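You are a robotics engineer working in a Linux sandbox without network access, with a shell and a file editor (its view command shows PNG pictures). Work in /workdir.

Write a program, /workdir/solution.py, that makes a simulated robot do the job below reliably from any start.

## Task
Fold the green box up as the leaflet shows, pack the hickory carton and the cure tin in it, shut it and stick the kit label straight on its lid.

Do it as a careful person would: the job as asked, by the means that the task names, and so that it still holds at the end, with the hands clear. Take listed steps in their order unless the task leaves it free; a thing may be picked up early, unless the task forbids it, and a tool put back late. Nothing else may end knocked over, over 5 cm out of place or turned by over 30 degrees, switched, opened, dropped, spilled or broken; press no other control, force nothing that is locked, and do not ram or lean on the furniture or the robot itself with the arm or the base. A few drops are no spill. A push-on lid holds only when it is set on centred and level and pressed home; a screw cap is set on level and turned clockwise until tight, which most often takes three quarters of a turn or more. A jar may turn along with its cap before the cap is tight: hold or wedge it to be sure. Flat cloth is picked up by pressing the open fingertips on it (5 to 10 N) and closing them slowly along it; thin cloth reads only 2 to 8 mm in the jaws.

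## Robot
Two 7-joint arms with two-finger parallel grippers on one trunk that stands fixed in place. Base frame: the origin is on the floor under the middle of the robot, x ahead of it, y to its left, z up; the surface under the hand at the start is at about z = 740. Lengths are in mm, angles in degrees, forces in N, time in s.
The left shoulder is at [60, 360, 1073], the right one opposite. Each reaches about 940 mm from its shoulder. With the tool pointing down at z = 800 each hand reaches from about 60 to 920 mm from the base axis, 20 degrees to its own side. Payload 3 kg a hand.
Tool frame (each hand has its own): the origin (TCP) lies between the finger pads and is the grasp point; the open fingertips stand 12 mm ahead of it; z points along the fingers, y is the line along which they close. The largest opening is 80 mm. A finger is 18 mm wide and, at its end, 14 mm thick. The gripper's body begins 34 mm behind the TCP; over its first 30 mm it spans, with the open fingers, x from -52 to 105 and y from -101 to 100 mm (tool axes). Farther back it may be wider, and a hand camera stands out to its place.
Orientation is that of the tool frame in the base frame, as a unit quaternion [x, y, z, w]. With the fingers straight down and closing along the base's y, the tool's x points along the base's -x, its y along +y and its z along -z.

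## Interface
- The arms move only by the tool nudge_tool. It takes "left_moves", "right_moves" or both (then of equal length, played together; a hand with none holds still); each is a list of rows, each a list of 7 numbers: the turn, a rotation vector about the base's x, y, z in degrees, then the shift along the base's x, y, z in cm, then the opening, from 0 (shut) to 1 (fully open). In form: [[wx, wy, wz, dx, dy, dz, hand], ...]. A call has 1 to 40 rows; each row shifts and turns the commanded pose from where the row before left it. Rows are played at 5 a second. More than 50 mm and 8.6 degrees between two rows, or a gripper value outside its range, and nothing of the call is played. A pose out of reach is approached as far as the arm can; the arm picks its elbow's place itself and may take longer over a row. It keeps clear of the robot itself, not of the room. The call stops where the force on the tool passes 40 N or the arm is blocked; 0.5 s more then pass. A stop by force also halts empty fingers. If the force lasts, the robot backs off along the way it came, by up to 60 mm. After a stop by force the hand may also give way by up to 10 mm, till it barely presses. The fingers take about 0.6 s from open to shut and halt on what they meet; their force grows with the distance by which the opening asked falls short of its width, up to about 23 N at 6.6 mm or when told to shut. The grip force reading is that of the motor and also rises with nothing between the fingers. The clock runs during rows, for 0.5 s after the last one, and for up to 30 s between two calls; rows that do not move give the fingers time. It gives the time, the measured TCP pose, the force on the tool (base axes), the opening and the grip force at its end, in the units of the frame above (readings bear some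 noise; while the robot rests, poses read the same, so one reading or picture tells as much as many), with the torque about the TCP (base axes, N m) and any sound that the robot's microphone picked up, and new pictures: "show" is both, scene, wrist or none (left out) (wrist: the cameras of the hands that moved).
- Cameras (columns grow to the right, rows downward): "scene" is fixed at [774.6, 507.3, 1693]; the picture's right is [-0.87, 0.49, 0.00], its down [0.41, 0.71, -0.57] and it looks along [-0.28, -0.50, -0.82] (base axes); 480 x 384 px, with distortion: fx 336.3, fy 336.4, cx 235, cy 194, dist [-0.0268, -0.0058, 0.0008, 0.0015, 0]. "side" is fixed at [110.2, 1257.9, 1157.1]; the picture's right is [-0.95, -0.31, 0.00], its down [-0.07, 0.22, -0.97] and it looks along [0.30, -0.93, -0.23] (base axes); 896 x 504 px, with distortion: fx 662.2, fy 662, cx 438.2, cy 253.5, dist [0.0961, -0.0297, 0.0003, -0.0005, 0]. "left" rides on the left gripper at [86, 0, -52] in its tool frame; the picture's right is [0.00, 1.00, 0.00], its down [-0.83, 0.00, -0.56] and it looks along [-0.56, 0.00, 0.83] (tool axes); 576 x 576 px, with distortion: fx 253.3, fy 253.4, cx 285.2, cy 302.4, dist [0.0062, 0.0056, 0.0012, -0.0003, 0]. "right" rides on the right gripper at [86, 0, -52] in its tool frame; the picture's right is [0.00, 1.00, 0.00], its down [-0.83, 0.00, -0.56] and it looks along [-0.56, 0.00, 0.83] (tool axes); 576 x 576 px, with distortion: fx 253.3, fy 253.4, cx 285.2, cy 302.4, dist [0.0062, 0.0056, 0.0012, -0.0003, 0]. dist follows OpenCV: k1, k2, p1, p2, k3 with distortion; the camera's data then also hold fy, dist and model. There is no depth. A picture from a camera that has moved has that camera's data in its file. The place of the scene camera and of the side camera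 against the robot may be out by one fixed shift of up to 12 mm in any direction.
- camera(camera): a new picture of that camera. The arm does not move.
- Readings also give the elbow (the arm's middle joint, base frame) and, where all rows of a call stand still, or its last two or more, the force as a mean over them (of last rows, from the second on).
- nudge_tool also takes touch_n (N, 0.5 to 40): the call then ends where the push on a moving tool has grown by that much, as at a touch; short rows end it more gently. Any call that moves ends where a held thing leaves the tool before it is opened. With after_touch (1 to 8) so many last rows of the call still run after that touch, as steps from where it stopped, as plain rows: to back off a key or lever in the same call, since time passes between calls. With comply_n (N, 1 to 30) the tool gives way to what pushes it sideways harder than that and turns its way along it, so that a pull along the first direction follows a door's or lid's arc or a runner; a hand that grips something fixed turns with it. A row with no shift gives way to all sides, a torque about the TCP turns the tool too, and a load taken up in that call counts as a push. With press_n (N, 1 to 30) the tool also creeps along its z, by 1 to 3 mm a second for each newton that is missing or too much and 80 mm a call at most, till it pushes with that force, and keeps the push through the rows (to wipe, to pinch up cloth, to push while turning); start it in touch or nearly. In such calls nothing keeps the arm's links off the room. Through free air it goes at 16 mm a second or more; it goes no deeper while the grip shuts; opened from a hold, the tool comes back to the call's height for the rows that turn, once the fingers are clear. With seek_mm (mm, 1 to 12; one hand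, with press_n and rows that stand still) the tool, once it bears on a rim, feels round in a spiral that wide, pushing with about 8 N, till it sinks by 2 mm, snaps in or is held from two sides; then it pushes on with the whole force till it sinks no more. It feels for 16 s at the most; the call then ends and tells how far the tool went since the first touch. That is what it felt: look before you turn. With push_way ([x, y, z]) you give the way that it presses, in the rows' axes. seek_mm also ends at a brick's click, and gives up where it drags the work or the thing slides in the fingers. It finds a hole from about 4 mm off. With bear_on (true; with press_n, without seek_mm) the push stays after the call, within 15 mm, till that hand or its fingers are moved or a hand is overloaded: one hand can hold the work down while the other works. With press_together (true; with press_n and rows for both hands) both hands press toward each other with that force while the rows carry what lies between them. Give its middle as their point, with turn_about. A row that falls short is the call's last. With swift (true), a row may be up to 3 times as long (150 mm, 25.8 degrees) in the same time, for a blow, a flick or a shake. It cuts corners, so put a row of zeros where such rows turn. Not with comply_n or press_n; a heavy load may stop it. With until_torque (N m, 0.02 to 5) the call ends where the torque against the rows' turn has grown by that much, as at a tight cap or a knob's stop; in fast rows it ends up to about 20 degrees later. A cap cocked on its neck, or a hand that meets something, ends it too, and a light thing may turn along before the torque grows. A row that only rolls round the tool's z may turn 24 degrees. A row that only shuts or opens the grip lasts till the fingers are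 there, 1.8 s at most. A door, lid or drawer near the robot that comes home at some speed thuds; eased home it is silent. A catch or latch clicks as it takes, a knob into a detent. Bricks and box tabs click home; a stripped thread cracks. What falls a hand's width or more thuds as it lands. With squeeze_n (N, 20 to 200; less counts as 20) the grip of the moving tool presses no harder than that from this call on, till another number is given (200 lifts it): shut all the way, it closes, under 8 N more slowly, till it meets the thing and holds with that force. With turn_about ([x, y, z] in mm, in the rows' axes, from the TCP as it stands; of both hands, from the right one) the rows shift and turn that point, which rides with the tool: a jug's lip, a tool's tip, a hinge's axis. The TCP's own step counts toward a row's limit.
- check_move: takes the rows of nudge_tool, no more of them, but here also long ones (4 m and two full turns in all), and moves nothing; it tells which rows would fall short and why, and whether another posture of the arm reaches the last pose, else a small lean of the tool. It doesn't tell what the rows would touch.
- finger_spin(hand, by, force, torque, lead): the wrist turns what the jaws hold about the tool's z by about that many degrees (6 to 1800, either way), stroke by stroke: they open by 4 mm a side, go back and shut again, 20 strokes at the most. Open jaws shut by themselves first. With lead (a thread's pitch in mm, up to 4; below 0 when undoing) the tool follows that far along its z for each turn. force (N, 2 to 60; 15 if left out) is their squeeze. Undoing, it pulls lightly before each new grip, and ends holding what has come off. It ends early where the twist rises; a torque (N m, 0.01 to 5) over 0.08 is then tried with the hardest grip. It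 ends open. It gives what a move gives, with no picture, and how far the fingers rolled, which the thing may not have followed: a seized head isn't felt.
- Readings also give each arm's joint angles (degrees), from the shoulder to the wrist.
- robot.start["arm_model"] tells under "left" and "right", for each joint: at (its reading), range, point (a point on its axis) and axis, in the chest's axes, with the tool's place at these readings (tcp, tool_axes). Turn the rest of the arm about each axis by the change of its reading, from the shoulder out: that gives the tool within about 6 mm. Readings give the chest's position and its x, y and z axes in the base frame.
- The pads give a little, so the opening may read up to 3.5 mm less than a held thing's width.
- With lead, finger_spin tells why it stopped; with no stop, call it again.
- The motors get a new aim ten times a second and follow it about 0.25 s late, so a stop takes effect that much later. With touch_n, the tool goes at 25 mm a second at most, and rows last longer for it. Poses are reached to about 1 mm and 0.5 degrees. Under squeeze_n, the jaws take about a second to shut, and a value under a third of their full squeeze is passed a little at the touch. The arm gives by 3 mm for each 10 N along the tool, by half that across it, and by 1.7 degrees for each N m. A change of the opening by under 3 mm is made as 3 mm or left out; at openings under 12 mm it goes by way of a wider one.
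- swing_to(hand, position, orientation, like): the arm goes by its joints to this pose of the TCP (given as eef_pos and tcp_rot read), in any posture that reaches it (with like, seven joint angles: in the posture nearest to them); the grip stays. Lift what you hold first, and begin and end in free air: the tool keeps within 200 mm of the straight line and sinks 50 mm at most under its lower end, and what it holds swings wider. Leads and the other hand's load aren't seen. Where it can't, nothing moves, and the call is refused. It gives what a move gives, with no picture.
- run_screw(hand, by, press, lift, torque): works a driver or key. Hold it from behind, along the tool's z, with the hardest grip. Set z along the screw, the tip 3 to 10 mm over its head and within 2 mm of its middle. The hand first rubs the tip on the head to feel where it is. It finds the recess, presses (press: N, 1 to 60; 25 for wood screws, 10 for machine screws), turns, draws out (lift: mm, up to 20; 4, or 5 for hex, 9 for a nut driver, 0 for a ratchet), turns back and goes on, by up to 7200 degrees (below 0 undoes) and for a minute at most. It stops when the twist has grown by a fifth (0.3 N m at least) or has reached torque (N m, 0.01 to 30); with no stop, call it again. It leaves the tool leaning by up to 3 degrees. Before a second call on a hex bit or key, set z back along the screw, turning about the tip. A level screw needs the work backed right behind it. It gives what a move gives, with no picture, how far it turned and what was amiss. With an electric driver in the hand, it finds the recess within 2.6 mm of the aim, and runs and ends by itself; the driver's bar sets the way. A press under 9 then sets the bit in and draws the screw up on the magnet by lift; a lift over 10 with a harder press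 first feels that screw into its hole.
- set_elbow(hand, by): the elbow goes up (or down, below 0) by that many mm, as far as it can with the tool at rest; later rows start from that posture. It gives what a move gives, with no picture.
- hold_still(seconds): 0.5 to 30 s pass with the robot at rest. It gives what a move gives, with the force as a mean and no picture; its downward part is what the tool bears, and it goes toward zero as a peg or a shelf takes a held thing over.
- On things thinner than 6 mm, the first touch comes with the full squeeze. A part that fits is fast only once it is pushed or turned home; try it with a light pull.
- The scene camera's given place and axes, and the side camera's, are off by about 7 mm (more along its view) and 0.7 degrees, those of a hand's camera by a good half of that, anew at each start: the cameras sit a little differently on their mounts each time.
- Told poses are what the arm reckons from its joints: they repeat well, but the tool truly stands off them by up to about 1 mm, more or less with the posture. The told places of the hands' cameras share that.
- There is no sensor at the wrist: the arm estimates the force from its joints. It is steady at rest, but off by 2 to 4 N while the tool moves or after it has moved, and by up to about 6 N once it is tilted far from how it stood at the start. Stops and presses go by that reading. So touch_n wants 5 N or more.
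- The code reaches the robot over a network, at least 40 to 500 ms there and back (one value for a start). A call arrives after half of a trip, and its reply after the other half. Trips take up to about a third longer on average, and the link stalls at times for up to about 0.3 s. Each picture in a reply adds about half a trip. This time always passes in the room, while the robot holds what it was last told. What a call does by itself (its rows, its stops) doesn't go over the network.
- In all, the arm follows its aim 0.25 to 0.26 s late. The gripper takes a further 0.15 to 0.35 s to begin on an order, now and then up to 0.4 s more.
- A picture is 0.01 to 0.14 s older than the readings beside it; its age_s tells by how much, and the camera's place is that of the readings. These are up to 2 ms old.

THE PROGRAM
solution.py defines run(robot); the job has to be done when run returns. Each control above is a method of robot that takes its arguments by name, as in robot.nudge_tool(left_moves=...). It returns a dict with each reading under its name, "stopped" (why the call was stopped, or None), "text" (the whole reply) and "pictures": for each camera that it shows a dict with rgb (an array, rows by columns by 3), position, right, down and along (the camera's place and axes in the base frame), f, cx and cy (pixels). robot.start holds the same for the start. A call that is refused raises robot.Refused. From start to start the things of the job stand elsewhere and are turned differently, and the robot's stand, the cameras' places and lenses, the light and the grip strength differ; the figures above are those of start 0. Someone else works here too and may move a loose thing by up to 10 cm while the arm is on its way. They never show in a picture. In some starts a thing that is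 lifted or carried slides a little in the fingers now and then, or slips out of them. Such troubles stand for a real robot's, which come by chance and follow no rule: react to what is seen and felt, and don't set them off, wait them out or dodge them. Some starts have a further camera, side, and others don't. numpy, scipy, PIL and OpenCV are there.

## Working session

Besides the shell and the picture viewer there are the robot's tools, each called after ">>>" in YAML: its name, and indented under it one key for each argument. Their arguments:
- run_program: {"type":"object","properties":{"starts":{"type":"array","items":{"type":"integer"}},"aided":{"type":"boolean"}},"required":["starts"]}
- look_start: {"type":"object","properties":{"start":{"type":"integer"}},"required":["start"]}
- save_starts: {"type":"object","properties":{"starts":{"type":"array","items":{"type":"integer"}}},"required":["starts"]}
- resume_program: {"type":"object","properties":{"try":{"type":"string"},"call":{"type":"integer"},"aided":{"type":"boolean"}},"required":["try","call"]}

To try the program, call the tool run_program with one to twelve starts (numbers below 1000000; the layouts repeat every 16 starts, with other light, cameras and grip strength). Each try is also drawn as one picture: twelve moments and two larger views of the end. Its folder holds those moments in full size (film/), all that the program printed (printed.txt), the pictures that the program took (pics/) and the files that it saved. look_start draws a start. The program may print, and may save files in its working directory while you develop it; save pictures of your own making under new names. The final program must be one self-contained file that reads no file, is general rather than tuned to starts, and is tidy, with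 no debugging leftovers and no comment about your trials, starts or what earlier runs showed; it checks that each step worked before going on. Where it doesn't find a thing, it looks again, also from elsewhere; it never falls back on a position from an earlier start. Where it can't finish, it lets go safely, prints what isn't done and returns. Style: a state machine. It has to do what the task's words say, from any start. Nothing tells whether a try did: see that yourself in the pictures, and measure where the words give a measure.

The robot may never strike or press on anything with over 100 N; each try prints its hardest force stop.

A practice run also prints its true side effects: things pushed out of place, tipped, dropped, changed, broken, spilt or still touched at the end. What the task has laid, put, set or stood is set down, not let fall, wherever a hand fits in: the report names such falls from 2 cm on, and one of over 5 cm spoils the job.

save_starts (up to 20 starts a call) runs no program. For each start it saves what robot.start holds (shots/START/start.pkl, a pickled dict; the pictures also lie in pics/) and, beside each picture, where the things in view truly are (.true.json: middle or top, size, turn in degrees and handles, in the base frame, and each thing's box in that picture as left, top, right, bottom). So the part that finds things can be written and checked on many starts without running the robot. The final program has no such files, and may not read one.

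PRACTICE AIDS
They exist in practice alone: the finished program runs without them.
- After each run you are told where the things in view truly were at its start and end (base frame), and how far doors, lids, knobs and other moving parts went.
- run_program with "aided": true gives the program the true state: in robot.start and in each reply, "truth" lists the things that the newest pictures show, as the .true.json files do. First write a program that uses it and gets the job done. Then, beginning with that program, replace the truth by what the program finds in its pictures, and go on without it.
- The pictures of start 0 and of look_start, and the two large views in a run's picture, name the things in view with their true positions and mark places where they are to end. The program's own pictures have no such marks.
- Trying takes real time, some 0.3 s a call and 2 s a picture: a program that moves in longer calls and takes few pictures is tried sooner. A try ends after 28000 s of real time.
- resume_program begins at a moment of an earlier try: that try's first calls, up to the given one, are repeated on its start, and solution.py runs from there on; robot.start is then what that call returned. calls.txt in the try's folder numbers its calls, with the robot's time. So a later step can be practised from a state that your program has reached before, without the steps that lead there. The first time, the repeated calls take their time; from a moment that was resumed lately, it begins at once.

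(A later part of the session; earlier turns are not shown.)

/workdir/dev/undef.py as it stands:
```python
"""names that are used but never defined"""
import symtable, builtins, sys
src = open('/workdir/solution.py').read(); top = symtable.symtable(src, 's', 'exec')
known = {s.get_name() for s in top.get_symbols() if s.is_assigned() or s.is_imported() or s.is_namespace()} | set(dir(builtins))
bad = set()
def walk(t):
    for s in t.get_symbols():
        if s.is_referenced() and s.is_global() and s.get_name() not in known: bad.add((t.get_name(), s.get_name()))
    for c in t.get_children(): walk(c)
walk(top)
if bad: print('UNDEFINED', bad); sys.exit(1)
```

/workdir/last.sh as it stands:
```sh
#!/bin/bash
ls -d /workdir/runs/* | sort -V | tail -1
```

```bash
cd /workdir; ls; ls runs | tail -8; wc -l src/*.py dev/dbg.py; cat lg.sh; cat mk.sh
```

```text
__pycache__
dev
last.sh
lg.sh
mk.sh
pics
runs
shots
solution.py
src
start0
tmp
078_start6
079_start13
080_start13
081_start13
082_start13
083_start12
083_start13
083_start2
  216 src/a_core.py
  205 src/b_model.py
  404 src/c_vision.py
  135 src/d_plan.py
  376 src/e_folds.py
  421 src/f_job.py
   96 dev/dbg.py
 1853 total
#!/bin/bash
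# lg.sh [dir-or-start] [from to]: without a range, only the main lines
R=$(/workdir/last.sh); if [ -n "$1" ] && [ "$1" != . ]; then R=$(ls -d /workdir/runs/*start$1 /workdir/runs/*start$1_* /workdir/runs/$1* 2>/dev/null | sort -V | tail -1); fi; echo $R
if [ -n "$2" ]; then awk -v a=$2 -v b=$3 '/^  #/{n=substr($1,2)+0} n>=a && n<=b' $R/log.txt | sed -E 's/ \(the readings are from after.*measured one//' | cut -c1-${W:-210}
else grep -E '^[^ ]|^  [^#]|STOP|\|\|' $R/log.txt | grep -vE '^ITEM.*err\[-?[0-2]\.. -?[0-2]\.. -?[0-2]\..\]' | sed -E 's/ \(the readings are from after.*measured one//; s/ cpu[0-9.]+//' | awk '/^STATE/{printf "%s%s ", $2, $3; next} {print}' | cut -c1-${W:-210}; fi
grep -v '^$' $R/printed.txt | tail -5
#!/bin/bash
# mk.sh [CHEAT=1] [STOP_AT=name] [FIRST=name] [MAX_TROUBLE=n] [BLOB=path] [X=extra.py]
cd /workdir; CHEAT=0; STOP_AT=; FIRST=; MAX_TROUBLE=99; BLOB=/dev/null; X=/dev/null
for a in "$@"; do eval "$a"; done
{ cat src/*.py; echo; echo "CHEAT=$CHEAT; STOP_AT='$STOP_AT'; FIRST='$FIRST'; MAX_TROUBLE=$MAX_TROUBLE; BLOB='$(cat $BLOB)'"; cat $X dev/dbg.py; } > solution.py
python3 -m py_compile solution.py && python3 dev/undef.py && echo built
```

```bash
cd /workdir; cat src/a_core.py src/b_model.py
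```

```text
"""Fold a roll-end mailer box, pack it, shut it and label it with two arms.

Lengths are in mm and angles in degrees. Heights count from the table top. The box frame has its
origin in the middle of the floor, u to the right, v toward the lid and z up.
"""
from collections import Counter, namedtuple
from itertools import product

import cv2
import numpy as np
from scipy import ndimage
from scipy.spatial.transform import Rotation

TABLE_Z = 740.0
LEFT, RIGHT = -1, 1
SIDES = (LEFT, RIGHT)
HAND = {LEFT: "left", RIGHT: "right"}
X, Y, Z = np.eye(3)


class Trouble(Exception):
    """A step did not go as planned; it may be tried again."""


# ---------------------------------------------------------------- geometry

def vec(*values):
    return np.array(values, float)


def sin(angle):
    return np.sin(np.radians(angle))


def cos(angle):
    return np.cos(np.radians(angle))


def wrap(angle, period=360):
    return (angle + period / 2) % period - period / 2


def unit(v):
    return v / np.maximum(np.linalg.norm(v, axis=-1, keepdims=True), 1e-9)


def rot(axis, angle):
    return Rotation.from_rotvec(axis * angle, degrees=True)


def placed(pose, points):
    """Points of the frame pose = (x, y, yaw) in table coordinates."""
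    return rot(Z, pose[2]).apply(points) + vec(pose[0], pose[1], 0)


def local(pose, points):
    """Table points in the frame pose = (x, y, yaw)."""
    return rot(Z, -pose[2]).apply(points - vec(pose[0], pose[1], 0))


def upright(heading):
    """Fingers straight down, the hand camera standing out toward heading (0 is +x or +u)."""
    return rot(Z, heading) * rot(X, 180)


TABLE = vec(0, 0, 0)
OUTWARD = upright(0)       # right hand: camera away from the box, jaws along v
FORWARD = upright(-90)     # camera before the box, jaws along u

# A waypoint: the middle of the fingertips, the tool's turn and the jaw gap. None keeps the last.
Way = namedtuple("Way", "tip turn gap", defaults=(None, None, None))
STILL = Way()


def way(tip, turn, gap=None, spot=(0, 0, 0)):
    """The waypoint that puts spot (tool axes, from the middle of the fingertips) at tip."""
    return Way(vec(*tip) - turn.apply(spot), turn, gap)


def jaws(gap):
    return Way(gap=gap)


def moved(w, *shift):
    return w._replace(tip=w.tip + vec(*shift))


def drawn_back(w, distance):
    return w._replace(tip=w.tip - w.turn.apply(Z) * distance)


def swung(w, pivot, axis, angle):
    turn = rot(axis, angle)
    return Way(pivot + turn.apply(w.tip - pivot), turn * w.turn, w.gap)


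def mirrored(side, w):
    """Waypoints are written for the right side of the box; this gives them for either side."""
    if side == RIGHT or w.tip is None:
        return w
    turn = np.diag([-1, 1, 1]) @ w.turn.as_matrix() @ np.diag([1, -1, 1])
    return Way(w.tip * vec(-1, 1, 1), Rotation.from_matrix(turn), w.gap)


# ---------------------------------------------------------------- arms

class Arms:
    """Both arms, moved through waypoints that are given in self.frame."""

    TIP = 12.0  # the fingertips stand this far ahead of the tool's origin
    UPPER_ARM_ROLL = {LEFT: 20.0, RIGHT: 0.0}

    def __init__(self, robot):
        self.robot = robot
        self.reading = robot.start
        self.frame = TABLE
        self.asked_gap = {side: min(80.0, self.gap(side)) for side in SIDES}
        self.aim = dict.fromkeys(SIDES)

    def gap(self, side):
        return self.reading[HAND[side] + "_finger_gap"]

    def force(self, side):
        return rot(Z, -self.frame[2]).apply(self.reading[HAND[side] + "_force"])

    def on_table(self, side):
        turn = Rotation.from_quat(self.reading[HAND[side] + "_tcp_rot"])
        tip = vec(*self.reading[HAND[side] + "_eef_pos"]) + turn.apply(Z) * self.TIP - Z * TABLE_Z
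        return Way(tip, turn, self.gap(side))

    def at(self, side):
        """Where the hand is, as a waypoint."""
        tip, turn, _ = self.on_table(side)
        return Way(local(self.frame, tip), rot(Z, -self.frame[2]) * turn)

    def _rows(self, paths, step, angle, loaded):
        """Rows for each hand, and the waypoint in table coordinates at which each ends."""
        now = {}
        for side in paths:
            start = self.aim[side] if loaded and self.aim[side] else self.on_table(side)
            now[side] = start._replace(gap=self.asked_gap[side])
        rows = {side: [] for side in paths}
        for index in range(max(map(len, paths.values()))):
            legs, count = {}, 1
            for side, path in paths.items():
                w, old = path[min(index, len(path) - 1)], now[side]
                new = now[side] = Way(
                    old.tip if w.tip is None else placed(self.frame, w.tip),
                    old.turn if w.turn is None else rot(Z, self.frame[2]) * w.turn,
                    old.gap if w.gap is None else float(np.clip(w.gap, 0, 80)))
                shift = new.tip - old.tip - (new.turn.apply(Z) - old.turn.apply(Z)) * self.TIP
                twist = (new.turn * old.turn.inv()).as_rotvec(degrees=True)
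                legs[side] = np.r_[twist, shift / 10]
                count = max(count, int(np.ceil(max(np.linalg.norm(shift) / step,
                                                   np.linalg.norm(twist) / angle))))
            for side, leg in legs.items():
                rows[side] += [[*map(float, leg / count), now[side].gap / 80]] * count
        return rows, now

    def both(self, paths, step=30, angle=7, loaded=False, **options):
        """Play {side: waypoints} together. Gives True where the move ended at an asked touch.

        A loaded hand goes on from its last aim, not from where the load has pushed it.
        """
        rows, ends = self._rows(paths, step, angle, loaded)
        total = len(next(iter(rows.values())))
        self.aim.update(dict.fromkeys(paths))
        for first in range(0, total, 40):
            part = {HAND[side] + "_moves": r[first:first + 40] for side, r in rows.items()}
            extra = {k: v for k, v in options.items() if k != "show" or first + 40 >= total}
            try:
                self.reading = self.robot.nudge_tool(**part, **extra)
            except self.robot.Refused as refusal:
                raise Trouble(f"move refused: {refusal}") from refusal
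            for side in paths:
                self.asked_gap[side] = 80 * part[HAND[side] + "_moves"][-1][6]
            stopped = self.reading["stopped"]
            if stopped and "as much as was asked" in stopped:
                return True
            if stopped or "out of reach" in self.reading["text"]:
                raise Trouble(stopped or "out of reach")
        if "press_n" not in options:
            self.aim.update(ends)
        return False

    def one(self, side, path, **options):
        return self.both({side: path}, **options)

    def sided(self, side, path, **options):
        """Play a path that is written for the right hand with either hand, mirrored."""
        return self.one(side, [mirrored(side, w) for w in path], **options)

    def press(self, side, force, rows=4, **options):
        self.one(side, [STILL] * rows, press_n=force, push_way=[0, 0, -1], **options)

    def spread_elbow(self, side):
        """With the hand at rest and the upper arm near upright, turn the elbow outward, away from the other arm."""
        hand = HAND[side]
        angles = vec(*self.reading[hand + "_joint angles"])
        change = self.UPPER_ARM_ROLL[side] - angles[2]
        if abs(change) > 9:
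            like = angles + change * vec(-1, 0, 1, 0, 0, 0, 0)
            try:
                self.reading = self.robot.swing_to(hand=hand, position=self.reading[hand + "_eef_pos"],
                                                   orientation=self.reading[hand + "_tcp_rot"], like=like.tolist())
            except self.robot.Refused:
                return
            self.aim[side] = None

    def can_reach(self, side, path):
        rows, _ = self._rows({side: path}, 1000, 90, False)
        try:
            reply = self.robot.check_move(**{HAND[side] + "_moves": rows[side]})
        except self.robot.Refused:
            return False
        return "every row is in reach" in reply["text"]


# ---------------------------------------------------------------- the box

CARD = 3.0
HALF_U, HALF_V = 108.2, 66.6   # the floor's creases
WALL_U = 105.0                 # the ears' creases, and the middle of a rolled side wall
WALL_HEIGHT = 65.0
LID_U, LID_LENGTH = 97.0, 129.4

# name: parent, a point on the crease, the way from the crease into the panel, outline when flat
MIDDLE_PANELS = {
    "floor": (None, (0, 0), (0, 1), [(108.2, -66.6), (108.2, 66.6)]),
    "front": ("floor", (0, -66.6), (0, -1), [(105, -131.6), (105, -66.6)]),
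    "back": ("floor", (0, 66.6), (0, 1), [(105, 66.6), (105, 131.6)]),
    "lid": ("back", (0, 131.6), (0, 1), [(97, 131.6), (97, 261)]),
    "tuck": ("lid", (0, 261), (0, 1), [(92, 261), (92, 303), (85, 314.5), (73, 319.8)]),
}
SIDE_PANELS = {
    "outer": ("floor", (108.2, 0), (1, 0), [(108.2, -67.5), (173.3, -67.5), (173.3, 67.5), (108.2, 67.5)]),
    "rim": ("outer", (173.3, 0), (1, 0), [(173.3, -63), (180.1, -63), (180.1, 63), (173.3, 63)]),
    "inner": ("rim", (180.1, 0), (1, 0), [(180.1, -63), (243, -60.4), (243, 60.4), (180.1, 63)]),
    "front ear": ("front", (105, 0), (1, 0), [(105, -129.3), (142, -126.6), (167, -113.5), (167, -70), (105, -70)]),
    "back ear": ("back", (105, 0), (1, 0), [(105, 70), (167, 70), (167, 113.5), (142, 126.6), (105, 129.3)]),
    "wing": ("lid", (97, 0), (1, 0), [(97, 133.5), (113, 139), (130, 153), (153, 189), (153, 235), (97, 254.7)]),
}


class Panel:
    """A convex piece of the blank, with points along its outline."""

    def __init__(self, parent, crease, outward, outline):
        self.parent = parent
        self.pivot = vec(*crease, CARD / 2)
        self.axis = np.cross(vec(*outward, 0), Z)
        self.corners = np.array([(u, v, CARD / 2) for u, v in outline])
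        self.rim, self.rim_out, self.normals = outline_points(self.corners)
        self.rim_along = np.cross(Z, self.rim_out)
        self.offsets = np.sum(self.normals * self.corners, axis=1)


def outline_points(corners, spacing=7):
    """Points along a level anticlockwise outline, their outward normals, and the sides' normals."""
    sides = np.roll(corners, -1, axis=0) - corners
    normals = unit(np.cross(sides, Z))
    points, outs = [], []
    for corner, side, normal in zip(corners, sides, normals):
        count = max(1, int(np.linalg.norm(side) / spacing))
        points += [corner + side * (k + 0.5) / count for k in range(count)]
        outs += [normal] * count
    return np.array(points), np.array(outs), normals


def build_panels():
    def flipped(outline):
        return [(-u, v) for u, v in reversed(outline)]

    panels = {name: Panel(parent, crease, outward, half + flipped(half))
              for name, (parent, crease, outward, half) in MIDDLE_PANELS.items()}
    for side in SIDES:
        for name, (parent, (u, v), _, outline) in SIDE_PANELS.items():
            panels[name, side] = Panel(parent if parent in MIDDLE_PANELS else (parent, side), (side * u, v),
                                       (side, 0), outline if side == RIGHT else flipped(outline))
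    return panels


PANELS = build_panels()
SLOT = {name: 3 + k for k, name in enumerate(list(PANELS)[1:])}
RIM_OWNER = np.concatenate([np.full(len(panel.rim), SLOT.get(name, 0)) for name, panel in PANELS.items()])
LARGE_CREASES = ["front", "back", "lid", "tuck", ("outer", LEFT), ("outer", RIGHT)]


def fold_matrix(axis, angle):
    cross = np.array([[0, -axis[2], axis[1]], [axis[2], 0, -axis[0]], [-axis[1], axis[0], 0]])
    return np.eye(3) + sin(angle) * cross + (1 - cos(angle)) * cross @ cross


class Box:
    """The box as a vector: x, y, yaw and the fold angle of each crease."""

    def __init__(self, state):
        self.state = np.array(state, float)

    @classmethod
    def flat(cls, pose):
        return cls(np.r_[pose, np.zeros(len(SLOT))])

    @property
    def pose(self):
        return self.state[:3]

    def __getitem__(self, crease):
        return self.state[SLOT[crease]]

    def __setitem__(self, crease, angle):
        self.state[SLOT[crease]] = angle

    def frames(self):
        """For each panel, the turn and shift that take it from the flat blank to its place."""
        frames = {}
        for name, panel in PANELS.items():
            if panel.parent is None:
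                frames[name] = fold_matrix(Z, self.state[2]), vec(*self.state[:2], 0)
            else:
                turn, shift = frames[panel.parent]
                fold = fold_matrix(panel.axis, self[name])
                frames[name] = turn @ fold, shift + turn @ (panel.pivot - fold @ panel.pivot)
        return frames

    @property
    def lid_slope(self):
        """The lid's angle over the table: 0 when flat behind the box, 180 when shut."""
        return self["back"] + self["lid"]

    def hulls(self):
        return [PANELS[name].corners @ turn.T + shift for name, (turn, shift) in self.frames().items()]

    def rims(self, eye):
        """Outline points of the faces that are turned to the eye, their normals and tangents."""
        points, outs, tangents = [], [], []
        for name, (turn, shift) in self.frames().items():
            panel = PANELS[name]
            facing = np.clip((eye - shift) @ turn[:, 2] / 20, -1, 1)
            points.append(panel.rim @ turn.T + shift + turn[:, 2] * facing * CARD / 2)
            outs.append(panel.rim_out @ turn.T)
            tangents.append(panel.rim_along @ turn.T)
        return np.vstack(points), np.vstack(outs), np.vstack(tangents)

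    def contrast(self, view, points, outs, tangents):
        """The image to search, the points with no card behind them, and those with card far behind."""
        distance = np.linalg.norm(points - view.eye, axis=1)
        across = unit(np.cross(points - view.eye, tangents))
        across *= (np.sign(np.sum(across * outs, axis=1)) * np.maximum(distance / 100, 4))[:, None]
        shows = self.depth(view.eye, unit(points - outs - view.eye)) > distance - 5
        beyond = self.depth(view.eye, unit(points + across - view.eye))
        return view.greenness, shows & np.isinf(beyond), shows & (beyond > distance + 10)

    def depth(self, eye, rays):
        """How far each ray goes before it meets the card."""
        nearest = np.full(len(rays), np.inf)
        for name, (turn, shift) in self.frames().items():
            panel = PANELS[name]
            origin, along = (eye - shift) @ turn, rays @ turn
            slope = np.where(np.abs(along[:, 2]) < 1e-6, 1e-6, along[:, 2])
            for face in (0, CARD):
                reach = (face - origin[2]) / slope
                spots = origin + along * reach[:, None]
                inside = (spots @ panel.normals.T < panel.offsets + 1.3).all(axis=1)
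                nearest = np.where(inside & (reach > 0), np.minimum(nearest, reach), nearest)
        return nearest


# ---------------------------------------------------------------- the other things

def block(xs, ys, zs):
    return np.array([(x, y, z) for x in xs for y in ys for z in zs], float)


def slab(length, width, bottom, top):
    return block((-length / 2, length / 2), (-width / 2, width / 2), (bottom, top))


def is_pink(view):
    red, green, blue = np.moveaxis(view.rgb, 2, 0)
    return (red - green > 4 + 0.07 * red) & (blue - green > -0.25 * (red - green)) & (green > 0.4 * red)


def is_orange(view):
    red, green, blue = np.moveaxis(view.rgb, 2, 0)
    return (red - blue > 6 + 0.3 * red) & (np.abs((red + blue) / 2 - green) < 0.25 * (red - blue))


Item = namedtuple("Item", "name size colour")
CARTON = Item("hickory carton", (110, 52, 21), is_orange)
TIN = Item("cure tin", (90, 54, 21), is_pink)
ITEMS = (CARTON, TIN)

# How an item lies: its pose, and its length, width and height that way up.
Lie = namedtuple("Lie", "pose size")

LABEL_WIDTH, LABEL_LENGTH = 76.0, 114.0
FEEDER_HEIGHT = 75.0
FEEDER = block((-60, 60), (-33, 85), (0, FEEDER_HEIGHT))  # in the label's frame; the label juts out toward -y


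class Label:
    """The label lying level: x, y, yaw and height. Its long side runs along its own y."""

    RIM, OUTS, _ = outline_points(block((-1, 1), (-1, 1), [0])[[0, 2, 3, 1]] * vec(LABEL_WIDTH, LABEL_LENGTH, 0) / 2, 4)

    def __init__(self, pose, height):
        self.state = np.r_[pose, height]

    @property
    def pose(self):
        return self.state[:3]

    def rims(self, _eye):
        outs = rot(Z, self.state[2]).apply(self.OUTS)
        return placed(self.pose, self.RIM) + Z * self.state[3], outs, np.cross(Z, outs)

    def contrast(self, view, points, outs, _tangents):
        beside = view.sample(view.light, view.project(points + 7 * outs)[None])[0]
        dark = beside < 0.6 * view.table_light
        return view.light, dark, np.zeros_like(dark)
```

```bash
cd /workdir; cat src/e_folds.py
```

```text
# ---------------------------------------------------------------- moves on the box, in its own frame

FRONT_CREASE = vec(0, -HALF_V, CARD / 2)
BACK_CREASE = vec(0, HALF_V, CARD / 2)
LID_CREASE = BACK_CREASE + Z * WALL_HEIGHT
FLOOR_HOLD = (-40, 32), rot(X, -40) * FORWARD, 26  # spot, turn and force of the hand that pins the floor


def lean(angle, toward=0):
    """Tips the top of the tool toward a heading."""
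    return rot(rot(Z, toward).apply(Y), angle)


def ray(angle):
    """The direction at an angle over the table, from +v toward -v."""
    return vec(0, cos(angle), sin(angle))


def hold_down(arms, side, spot, turn, force):
    """Pin the card to the table with the open fingertips."""
    arms.one(side, [way((*spot, 14), turn, 80)], step=45)
    if not arms.one(side, [way((*spot, -5), turn, 80)], step=2, touch_n=5):
        raise Trouble("no card under the fingers")
    arms.press(side, force, rows=5, bear_on=True)


def pinch(arms, side, thickest=8):
    arms.one(side, [jaws(0)] * 2)
    if not 0.8 < arms.gap(side) < thickest:
        raise Trouble(f"the {HAND[side]} hand has {arms.gap(side):.1f} mm in its jaws")


def unpinch(arms, side, outward=110):
    clear = drawn_back(arms.at(side), 50)
    arms.one(side, [jaws(45)] * 3 + [clear, moved(clear, side * outward, -10, 40)])


def pinch_front_wall(arms, side, angle):
    """Take the front wall from above and stand it upright. Gives the grip, for the right hand."""
    grip = way((60, -HALF_V, 42), lean(10) * OUTWARD, 56)
    wall = -HALF_V - 42 * cos(angle) / 2
    arms.sided(side, [way((200, -80, 230), grip.turn, 56), way((60, wall - 2, 110), grip.turn),
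                      way((60, wall, 42), grip.turn), grip], step=35)
    pinch(arms, side)
    return mirrored(side, grip._replace(gap=0))


def pinch_side_wall(arms, side):
    """Take a rolled side wall from above, near its front end. Gives the grip."""
    grip = way((WALL_U, -45, 48), rot(X, 30) * FORWARD, 40)
    arms.sided(side, [way((220, -80, 220), grip.turn, 40), moved(grip, 0, -40, 77), grip])
    pinch(arms, side, 14)
    return mirrored(side, grip._replace(gap=0))


def carry_box(arms, side, grip, pose):
    """Slide the pinched box to a pose, which becomes the frame."""
    arms.one(side, [moved(grip, 0, 0, 4)], step=4)
    arms.frame = pose
    arms.one(side, [moved(grip, 0, 0, 4)], step=15, angle=4)
    arms.one(side, [grip], step=2)


def prise_front_wall(arms):
    """Push a corner of the fingers against the flat wall's edge and lift the wall by friction."""
    turn, toe, u = rot(Z, 20) * FORWARD, vec(-9, -14, 0), 12
    arms.one(RIGHT, [way((u, -75, 8), turn, 0)], step=45)
    arms.one(RIGHT, [way((u, -75, 3.5), turn)], step=4)
    arms.press(RIGHT, 6)
    table = arms.at(RIGHT).tip[2] - CARD
    arms.one(RIGHT, [way((u, -75, 10), turn), way((u, -140, 8), turn, spot=toe)])
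    hold_down(arms, LEFT, *FLOOR_HOLD)
    arms.one(RIGHT, [way((u, -138, table), turn, spot=toe), STILL], step=5)
    idle, aim = arms.force(RIGHT)[1], -126.0
    for _ in range(5):
        arms.one(RIGHT, [way((u, aim, table), turn, spot=toe), STILL], step=4, loaded=True)
        push = idle - arms.force(RIGHT)[1]
        if push > 8:
            break
        aim += max(1.5, 0.7 * (9 - push))
    crease = (arms.at(RIGHT).tip + turn.apply(toe))[1] + WALL_HEIGHT
    arms.one(RIGHT, [way(vec(u, crease, table) + (crease - aim) * ray(180 - angle), turn, spot=toe)
                     for angle in range(3, 46, 3)], step=4, loaded=True)
    return crease


def fold_front_wall(arms, angle):
    """The left hand pins the floor; the right one bends the front wall far past upright."""
    def behind(wall, radius):
        turn = rot(X, np.interp(wall, (40, 130), (0, 28))) * FORWARD
        spot = vec(55, crease, CARD / 2) + radius * ray(180 - wall) + CARD / 2 * ray(270 - wall)
        return way(spot, turn, 0, (-9, 0, 0))

    holder = FLOOR_HOLD[1]
    arms.both({LEFT: [way((-130, 60, 240), FORWARD, 80), way((-70, 100, 130), holder)],
               RIGHT: [way((150, -60, 240), FORWARD, 0), way((30, -90, 110), rot(Z, 20) * FORWARD)]}, step=45)
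    if angle < 12:
        crease = prise_front_wall(arms)
        arms.one(RIGHT, [behind(30, 68), behind(15, 80), behind(6, 70)], step=10)
    else:
        crease = -HALF_V
        hold_down(arms, LEFT, *FLOOR_HOLD)
        arms.one(RIGHT, [behind(45, 115), behind(6, 80)], step=20)
    arms.one(RIGHT, [behind(8, 60)] + [behind(wall, 55) for wall in range(20, 133, 7)], step=10)
    for wall in range(138, 163, 6):
        arms.one(RIGHT, [behind(wall, 55), STILL], step=10, loaded=True)
        if np.linalg.norm(arms.force(RIGHT)) > 8:
            break
    arms.one(RIGHT, [behind(wall, 55) for wall in range(130, 55, -12)] + [behind(60, 120)], step=15)
    arms.one(LEFT, [way((-60, 50, 130), holder)], step=40)


def crease_back_wall(arms, grip):
    """The left hand pins the lid; the right one lifts the floor by the front wall, about the back crease."""
    def lifted(angle):
        return swung(swung(grip, FRONT_CREASE, X, min(0.75 * angle, 44)), BACK_CREASE, X, -angle)

    holder = lean(15, 180) * upright(180)
    arms.one(LEFT, [way((-60, 197, 110), holder, 80)], step=40)
    hold_down(arms, LEFT, (-60, 197), holder, 21)
    arms.one(RIGHT, [lifted(angle) for angle in np.linspace(0, 78, 19)[1:]], step=14, loaded=True)
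    arms.one(RIGHT, [lifted(angle) for angle in range(78, 39, -6)], step=20, loaded=True)
    arms.one(LEFT, [way((-65, 197, 40), holder), way((-220, 200, 170), holder)], step=40)
    arms.one(RIGHT, [lifted(angle) for angle in range(36, -1, -6)], step=20, loaded=True)
    unpinch(arms, RIGHT)


def fold_back_wall(arms, slope):
    """The right hand pins a side flap; the left one draws the lid over by its far edge."""
    def behind(angle):
        turn = rot(X, np.interp(angle, (45, 80), (10, 0))) * FORWARD
        overlap = np.interp(angle, (35, 90), (34, 24))
        spot = vec(-20, HALF_V, 0) + 252 * ray(angle) - overlap * (Z if angle < 90 else ray(angle))
        return way(spot, turn, 0, (9, 0, 0))

    holder = lean(12) * OUTWARD
    start = moved(behind(slope), 0, 25, 0)
    arms.both({LEFT: [way((-150, 120, 330), FORWARD, 0), moved(start, 0, -10, 75)],
               RIGHT: [way((222, 0, 130), holder, 80)]}, step=45)
    hold_down(arms, RIGHT, (222, 0), holder, 20)
    arms.one(LEFT, [start, behind(slope)], step=20)
    arms.one(LEFT, [behind(angle) for angle in np.linspace(slope, 156, 24)[1:]], step=28, loaded=True)
    arms.one(LEFT, [behind(angle) for angle in range(145, 49, -8)] + [moved(behind(49), 0, 0, 110)], step=36)
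    arms.one(RIGHT, [way((230, 0, 120), holder)], step=40)


def fold_back_ear(arms, side, wall):
    """One finger goes behind the ear and takes it in, past its place."""
    def behind(ear, off=0):
        tilt = wall if off else wall + min(14, 90 - wall) * cos(ear)
        spot = BACK_CREASE + WALL_U * X + rot(X, tilt).apply(42 * Y + rot(Y, -ear).apply((50, 0, -10 - off)))
        turn = lean(35, np.interp(ear, (30, 95), (0, -30))) * upright(np.interp(ear, (5, 95), (0, -90)))
        return way(spot, turn, 70, (0, -42, 0))

    start = behind(0, 14)
    arms.sided(side, [moved(start, 45, 0, 130), moved(start, 45, 0, 20), start], step=35)
    arms.sided(side, [behind(ear) for ear in range(10, 151, 10)], step=15, angle=8.5, loaded=True)
    arms.sided(side, [behind(ear) for ear in range(135, 78, -14)] + [moved(behind(80), 25, -15, 60)], step=20)


def fold_front_ear(arms, side):
    def before(ear, off=0):
        normal = rot(Z, ear).apply(-Y)
        spot = vec(WALL_U, -HALF_V, 42) + rot(Z, ear).apply(46 * X)
        return way(spot + normal * (CARD / 2 + finger_extent(FORWARD, normal) + off), lean(12) * FORWARD, 0)

    start = before(0, 12)
    arms.sided(side, [moved(start, 20, 0, 75), moved(start, 0, 0, 45), start], step=35)
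    arms.sided(side, [before(ear) for ear in range(10, 161, 10)], step=15, loaded=True)
    arms.sided(side, [before(ear) for ear in range(144, 79, -16)] + [moved(before(80), 30, 0, 80)], step=25)


def raise_side_flap(arms, side, grip, wall_is_loose):
    """The other hand tips the box by the front wall, so that a finger gets under the flap and creases it."""
    def under(u, v, z, tilt=40):
        return way((u, v, z), lean(tilt) * FORWARD, 80, (0, -40, 0))

    def swing(angle):
        return under(HALF_U + 118 * cos(angle), np.interp(angle, (20, 70), (-35, -5)), CARD / 2 + 118 * sin(angle),
                     np.interp(angle, (20, 90), (40, 15)))

    arms.sided(side, [under(275, -35, 130), under(275, -35, 14)], step=35)
    tipped = swung(swung(grip, FRONT_CREASE, X, 24 * wall_is_loose), HALF_V * Y, X, -24)
    arms.one(-side, [tipped], step=15)
    arms.sided(side, [under(226, -35, 14)], step=15)
    arms.one(-side, [grip], step=10)
    arms.press(-side, 10, bear_on=True)
    arms.sided(side, [swing(angle) for angle in range(14, 95, 8)], step=20, loaded=True)
    arms.sided(side, [swing(angle) for angle in range(85, 39, -9)] + [moved(swing(40), 30, 0, 70)], step=25)


def astride_wall(u, z, tilt, gap):
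    """The jaws astride a side wall, the outer finger's inner face at u."""
    return way((u, -7, z), lean(tilt) * FORWARD, gap, (0, -gap / 2, 0))


def curl_side_flap(arms, side):
    """Push the flap up with the back of a finger, and roll its end over the ears and down inside."""
    def pushing(u, z):
        return way((u, -7, z), lean(14) * FORWARD, 42, (0, 35, 0))

    def up(angle):
        return pushing(HALF_U + 114 * cos(angle), CARD / 2 + 114 * sin(angle))

    def over(angle):
        radius = np.interp(angle, (20, 80), (42, 48))
        return pushing(104 - radius * cos(angle), 68 + radius * sin(angle))

    arms.sided(side, [pushing(245, 170), pushing(240, 60), up(31)], step=35)
    arms.sided(side, [up(angle) for angle in range(40, 91, 10)], step=22, loaded=True)
    arms.sided(side, [over(angle) for angle in (80, 70, 60, 50, 40, 30, 20, 12)], step=10, loaded=True)
    arms.sided(side, [astride_wall(112, 45, 10, 42)], step=6, loaded=True)


def gather_side_flap(arms, side):
    """Take a flap that is curled already, but has sprung open, between the wide open jaws."""
    arms.sided(side, [astride_wall(u, z, 10, 80) for u, z in ((260, 170), (162, 130), (162, 45))], step=25)
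    arms.sided(side, [astride_wall(112, 45, 10, 80)] + [astride_wall(112, 45, 10, gap) for gap in (68, 55, 42)],
               step=8, loaded=True)


def seat_side_wall(arms, side):
    """Close the jaws on the curled flap and press it down with the palm until its tabs click home."""
    def settled(z, gap):
        return way((WALL_U, -7, z), FORWARD, gap)

    arms.sided(side, [astride_wall(112, 36, 6, 42), astride_wall(111, 33, 3, 33), STILL, astride_wall(110, 31, 0, 25),
                      STILL, astride_wall(110, 30, 0, 19), STILL, settled(30, 0), STILL, STILL], step=6, loaded=True)
    for _ in range(6):
        arms.sided(side, [astride_wall(110, arms.at(side).tip[2], 0, arms.gap(side) + 5), STILL], step=6)
        arms.press(side, 22, rows=6)
        z = arms.at(side).tip[2]
        arms.sided(side, [settled(z + 6, None), STILL, jaws(0), STILL, STILL, settled(z, 0), STILL], step=6)
        home = arms.gap(side) < 10.4 and arms.at(side).tip[2] < 22.7
        if home:
            break
    arms.sided(side, [jaws(28)] * 3 + [settled(100, 28), way((220, -40, 170), FORWARD)])
    return home


def on_tuck(back, slope, tuck, gap, u=0):
    """Astride the tuck flap, for given angles of the back wall, the lid over the table and the tuck."""
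    spot = BACK_CREASE + u * X + WALL_HEIGHT * ray(back) + LID_LENGTH * ray(slope) + 34 * ray(slope + tuck)
    return way(spot, rot(X, max(slope + tuck, 72) - 90) * OUTWARD, gap)


def hold_by_tuck(arms, side, box, back, slope, u=0):
    """Pinch the tuck, bring the back wall and the lid to the given angles and lean on them."""
    now, goal = vec(box["back"], box.lid_slope, box["tuck"]), vec(back, slope, 0)
    start = on_tuck(*now, 64, u)
    above = drawn_back(start, 50)
    arms.sided(side, [way((220, 40, 310), OUTWARD, 64), way((u + 40, above.tip[1] - 20, 290), above.turn), above, start],
               step=35)
    pinch(arms, side)
    steps = int(np.abs(goal - now).max() / 5) + 2
    arms.sided(side, [on_tuck(*angles, 0, u) for angles in np.linspace(now, goal, steps)[1:]], step=15)
    arms.press(side, 7, bear_on=True)


def fold_wing(arms, side, slope):
    """Hook the wing, take it round to the lid's inner face and squeeze it flat there."""
    tilt = rot(X, slope - 90)

    def hooked(wing):
        radius, finger = (46, 49) if wing < 90 else (np.interp(wing, (90, 120), (32, 44)), 35)
        spot = LID_CREASE + LID_U * X + tilt.apply(rot(Z, -wing).apply((radius, CARD / 2, 76)))
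        return way(spot, tilt * lean(np.interp(wing, (60, 120), (55, 74))) * OUTWARD, 70, (0, finger, 0))

    def astride(u, gap):
        return way(LID_CREASE + LID_U * X + tilt.apply((u, -2, 76)), hooked(128).turn, gap)

    start, clear = hooked(-14), way((260, 40, 280), OUTWARD)
    arms.sided(side, [clear, moved(start, 70, 0, 50), moved(start, 40, 0, 0), start], step=35, angle=8.5)
    arms.sided(side, [hooked(wing) for wing in (0, 15, 30, 45, 60, 75, 89, 100, 114, 128)], step=12, loaded=True)
    for gap in (40, 22, 11):
        arms.sided(side, [astride(-27, gap), STILL, STILL], step=12, loaded=True)
    arms.sided(side, [astride(-27, 60), STILL, STILL, astride(20, 60), astride(80, 60)], step=12)
    arms.sided(side, [clear], step=35, angle=8.5)


def fold_tuck(arms, side):
    """With the tuck in the jaws, lay the lid back under it until the crease is bent past square."""
    arms.sided(side, [on_tuck(90, 101 - 76 * t, 106 * t, 0) for t in np.linspace(0, 1, 21)[1:]], step=20, loaded=True)
    arms.sided(side, [on_tuck(90, 25 + 60 * t, 106 - 56 * min(1, 1.3 * t), 0) for t in np.linspace(0, 1, 9)[1:]],
               step=20, loaded=True)


def shut_lid(arms, slope, tuck):
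    """The left hand bends the tuck under and steers it in behind the front wall; the right one backs the box."""
    def driving(lid, flap, tilt, gap=None):
        corner, turn = LID_CREASE + LID_LENGTH * ray(lid), rot(X, tilt) * OUTWARD
        outer = corner + CARD / 2 * ray(lid + flap - 90)
        if gap is None:
            normal = ray(lid - 90)
            gap = (corner + CARD / 2 * normal - outer - 35 * ray(lid + flap)) @ normal / (ray(tilt) @ normal)
        extra = 14 if lid + flap < 179 + tilt else 0
        return way(outer + (35 + extra) * ray(lid + flap), turn, gap, (0, gap / 2 + extra, 0))

    def drive(old, new, steps):
        arms.sided(LEFT, [driving(*key) for key in np.linspace(old, new, steps + 1)[1:]], step=8, loaded=True)

    def on_lid(lid, gap, tilt):
        spot = LID_CREASE + 86 * ray(lid) + CARD / 2 * ray(lid - 90)
        return way(spot, rot(X, tilt) * OUTWARD, gap, (0, -gap / 2, 0))

    backstop = rot(Y, 20) * rot(X, -32) * upright(90)
    start = driving(slope, tuck - 15, 0, 70)
    arms.one(RIGHT, [way((330, 60, 200), upright(45), 80)], step=35)
    arms.sided(LEFT, [way((200, 20, 320), OUTWARD, 70), moved(start, 0, 0, 45), start], step=35)
    drive((slope, tuck - 15, 0, 70), (slope, tuck, 0, 70), 2)
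    drive((slope, tuck, 0, 70), (88, tuck + 10, 0, 70), 5)
    drive((88, tuck + 10, 0, 70), (100, 78, 0, 70), 5)
    drive((100, 80, 0, 70), (122, 88, 12, 70), 5)
    arms.one(RIGHT, [way(spot, backstop) for spot in ((190, 105, 130), (100, 105, 70), (20, 100, 42), (20, 75, 42))])
    drive((122, 88, 12, 70), (130, 95, 15, 56), 4)
    drive((130, 95, 15), (140, 115, 20), 5)
    drive((140, 115, 20), (149, 115, 25), 3)
    drive((149, 115, 25), (157, 115, 28), 3)
    drive((157, 115, 28), (164, 110, 28), 3)
    arms.sided(LEFT, [on_lid(*key) for key in np.linspace((165, 52, 28), (167, 70, 24), 5)], step=8, loaded=True)
    arms.sided(LEFT, [on_lid(171, 70, 20), on_lid(175, 70, 16), on_lid(179, 70, 12)], step=6, loaded=True)
    arms.one(RIGHT, [way((20, 100, 45), backstop), way((190, 105, 130), backstop), way((260, 60, 220), upright(45))])
    arms.press(LEFT, 12, rows=8)
    arms.sided(LEFT, [way((0, -75, 120), OUTWARD), way((60, -75, 200), OUTWARD)], step=20)


# ---------------------------------------------------------------- moves with the label

LABEL_SPOT = vec(19, 0, WALL_HEIGHT + CARD)  # where the leaflet shows it, in the box frame


def on_overhang(v, z, gap):
    """In the label's frame: the lower finger's inner edge at (v, z), the jaws astride the end that juts out."""
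    return way((0, v, z), rot(X, 25) * OUTWARD, gap, (0, gap / 2, 0))


def peel_label(arms, side):
    """Bend the label's free end up with one finger, pinch it and peel the label off its backing."""
    arms.one(side, [on_overhang(-70, 58, 56), on_overhang(-53, 58, 56)], step=10)
    arms.one(side, [on_overhang(v, z, 56) for v, z in ((-50, 60), (-46, 65), (-42, 71), (-38, 77))], step=3)
    arms.one(side, [on_overhang(-38, 77, gap) for gap in (48, 40, 32, 24, 16, 8, 0, 0)])
    arms.one(side, [on_overhang(-34, 96, 0)], step=4)
    arms.one(side, [on_overhang(-10, 140, 0)], step=6)
    arms.one(side, [on_overhang(0, 200, 0)], step=10)


def press_on_lid(arms, side, u, v, stay=False):
    """Press with the shut fingertips on the lid, leaning back from the label's front end."""
    turn = rot(X, -20 * stay) * upright(90 - 90 * side)
    arms.one(side, [way((u, v, 95), turn, 0), way((u, v, 75), turn)], step=25)
    if not arms.one(side, [way((u, v, 58), turn)], step=3, touch_n=6):
        raise Trouble("no lid under the fingers")
    arms.press(side, 10, bear_on=stay)
    if not stay:
        arms.one(side, [way((u, v, 85), turn)], step=15)


def lay_label(arms, side, free_length):
    """Set the label's far edge on the lid, have the other hand press it there and slide out from under it."""
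    turn = rot(X, 45) * upright(90 - 90 * side)
    edge = LABEL_SPOT + Y * LABEL_LENGTH / 2

    def lowered(angle, short=0):
        return way(edge + (free_length - short) * ray(180 - angle), turn, 0)

    arms.one(side, [moved(lowered(52, -2), 0, 0, 12)], step=15)
    arms.one(side, [lowered(52, -2)], step=6)
    arms.one(side, [lowered(45), lowered(38), lowered(30, 0.5), lowered(22, 1), lowered(17, 2), lowered(12, 3)], step=4)
    arms.one(-side, [way((-side * 170, 60, 150), rot(X, -20) * upright(90 + 90 * side), 0)])
    press_on_lid(arms, -side, edge[0], 40, stay=True)
    arms.one(side, [jaws(20)] * 3)
    arms.one(side, [way((edge[0], -36, 86), turn), way((edge[0], -75, 88), turn)], step=3)
    arms.one(side, [way((edge[0], -110, 110), turn), way((side * 230, -60, 220), upright(90 - 90 * side))])
    arms.one(-side, [moved(arms.at(-side), 0, 0, 20)])
```

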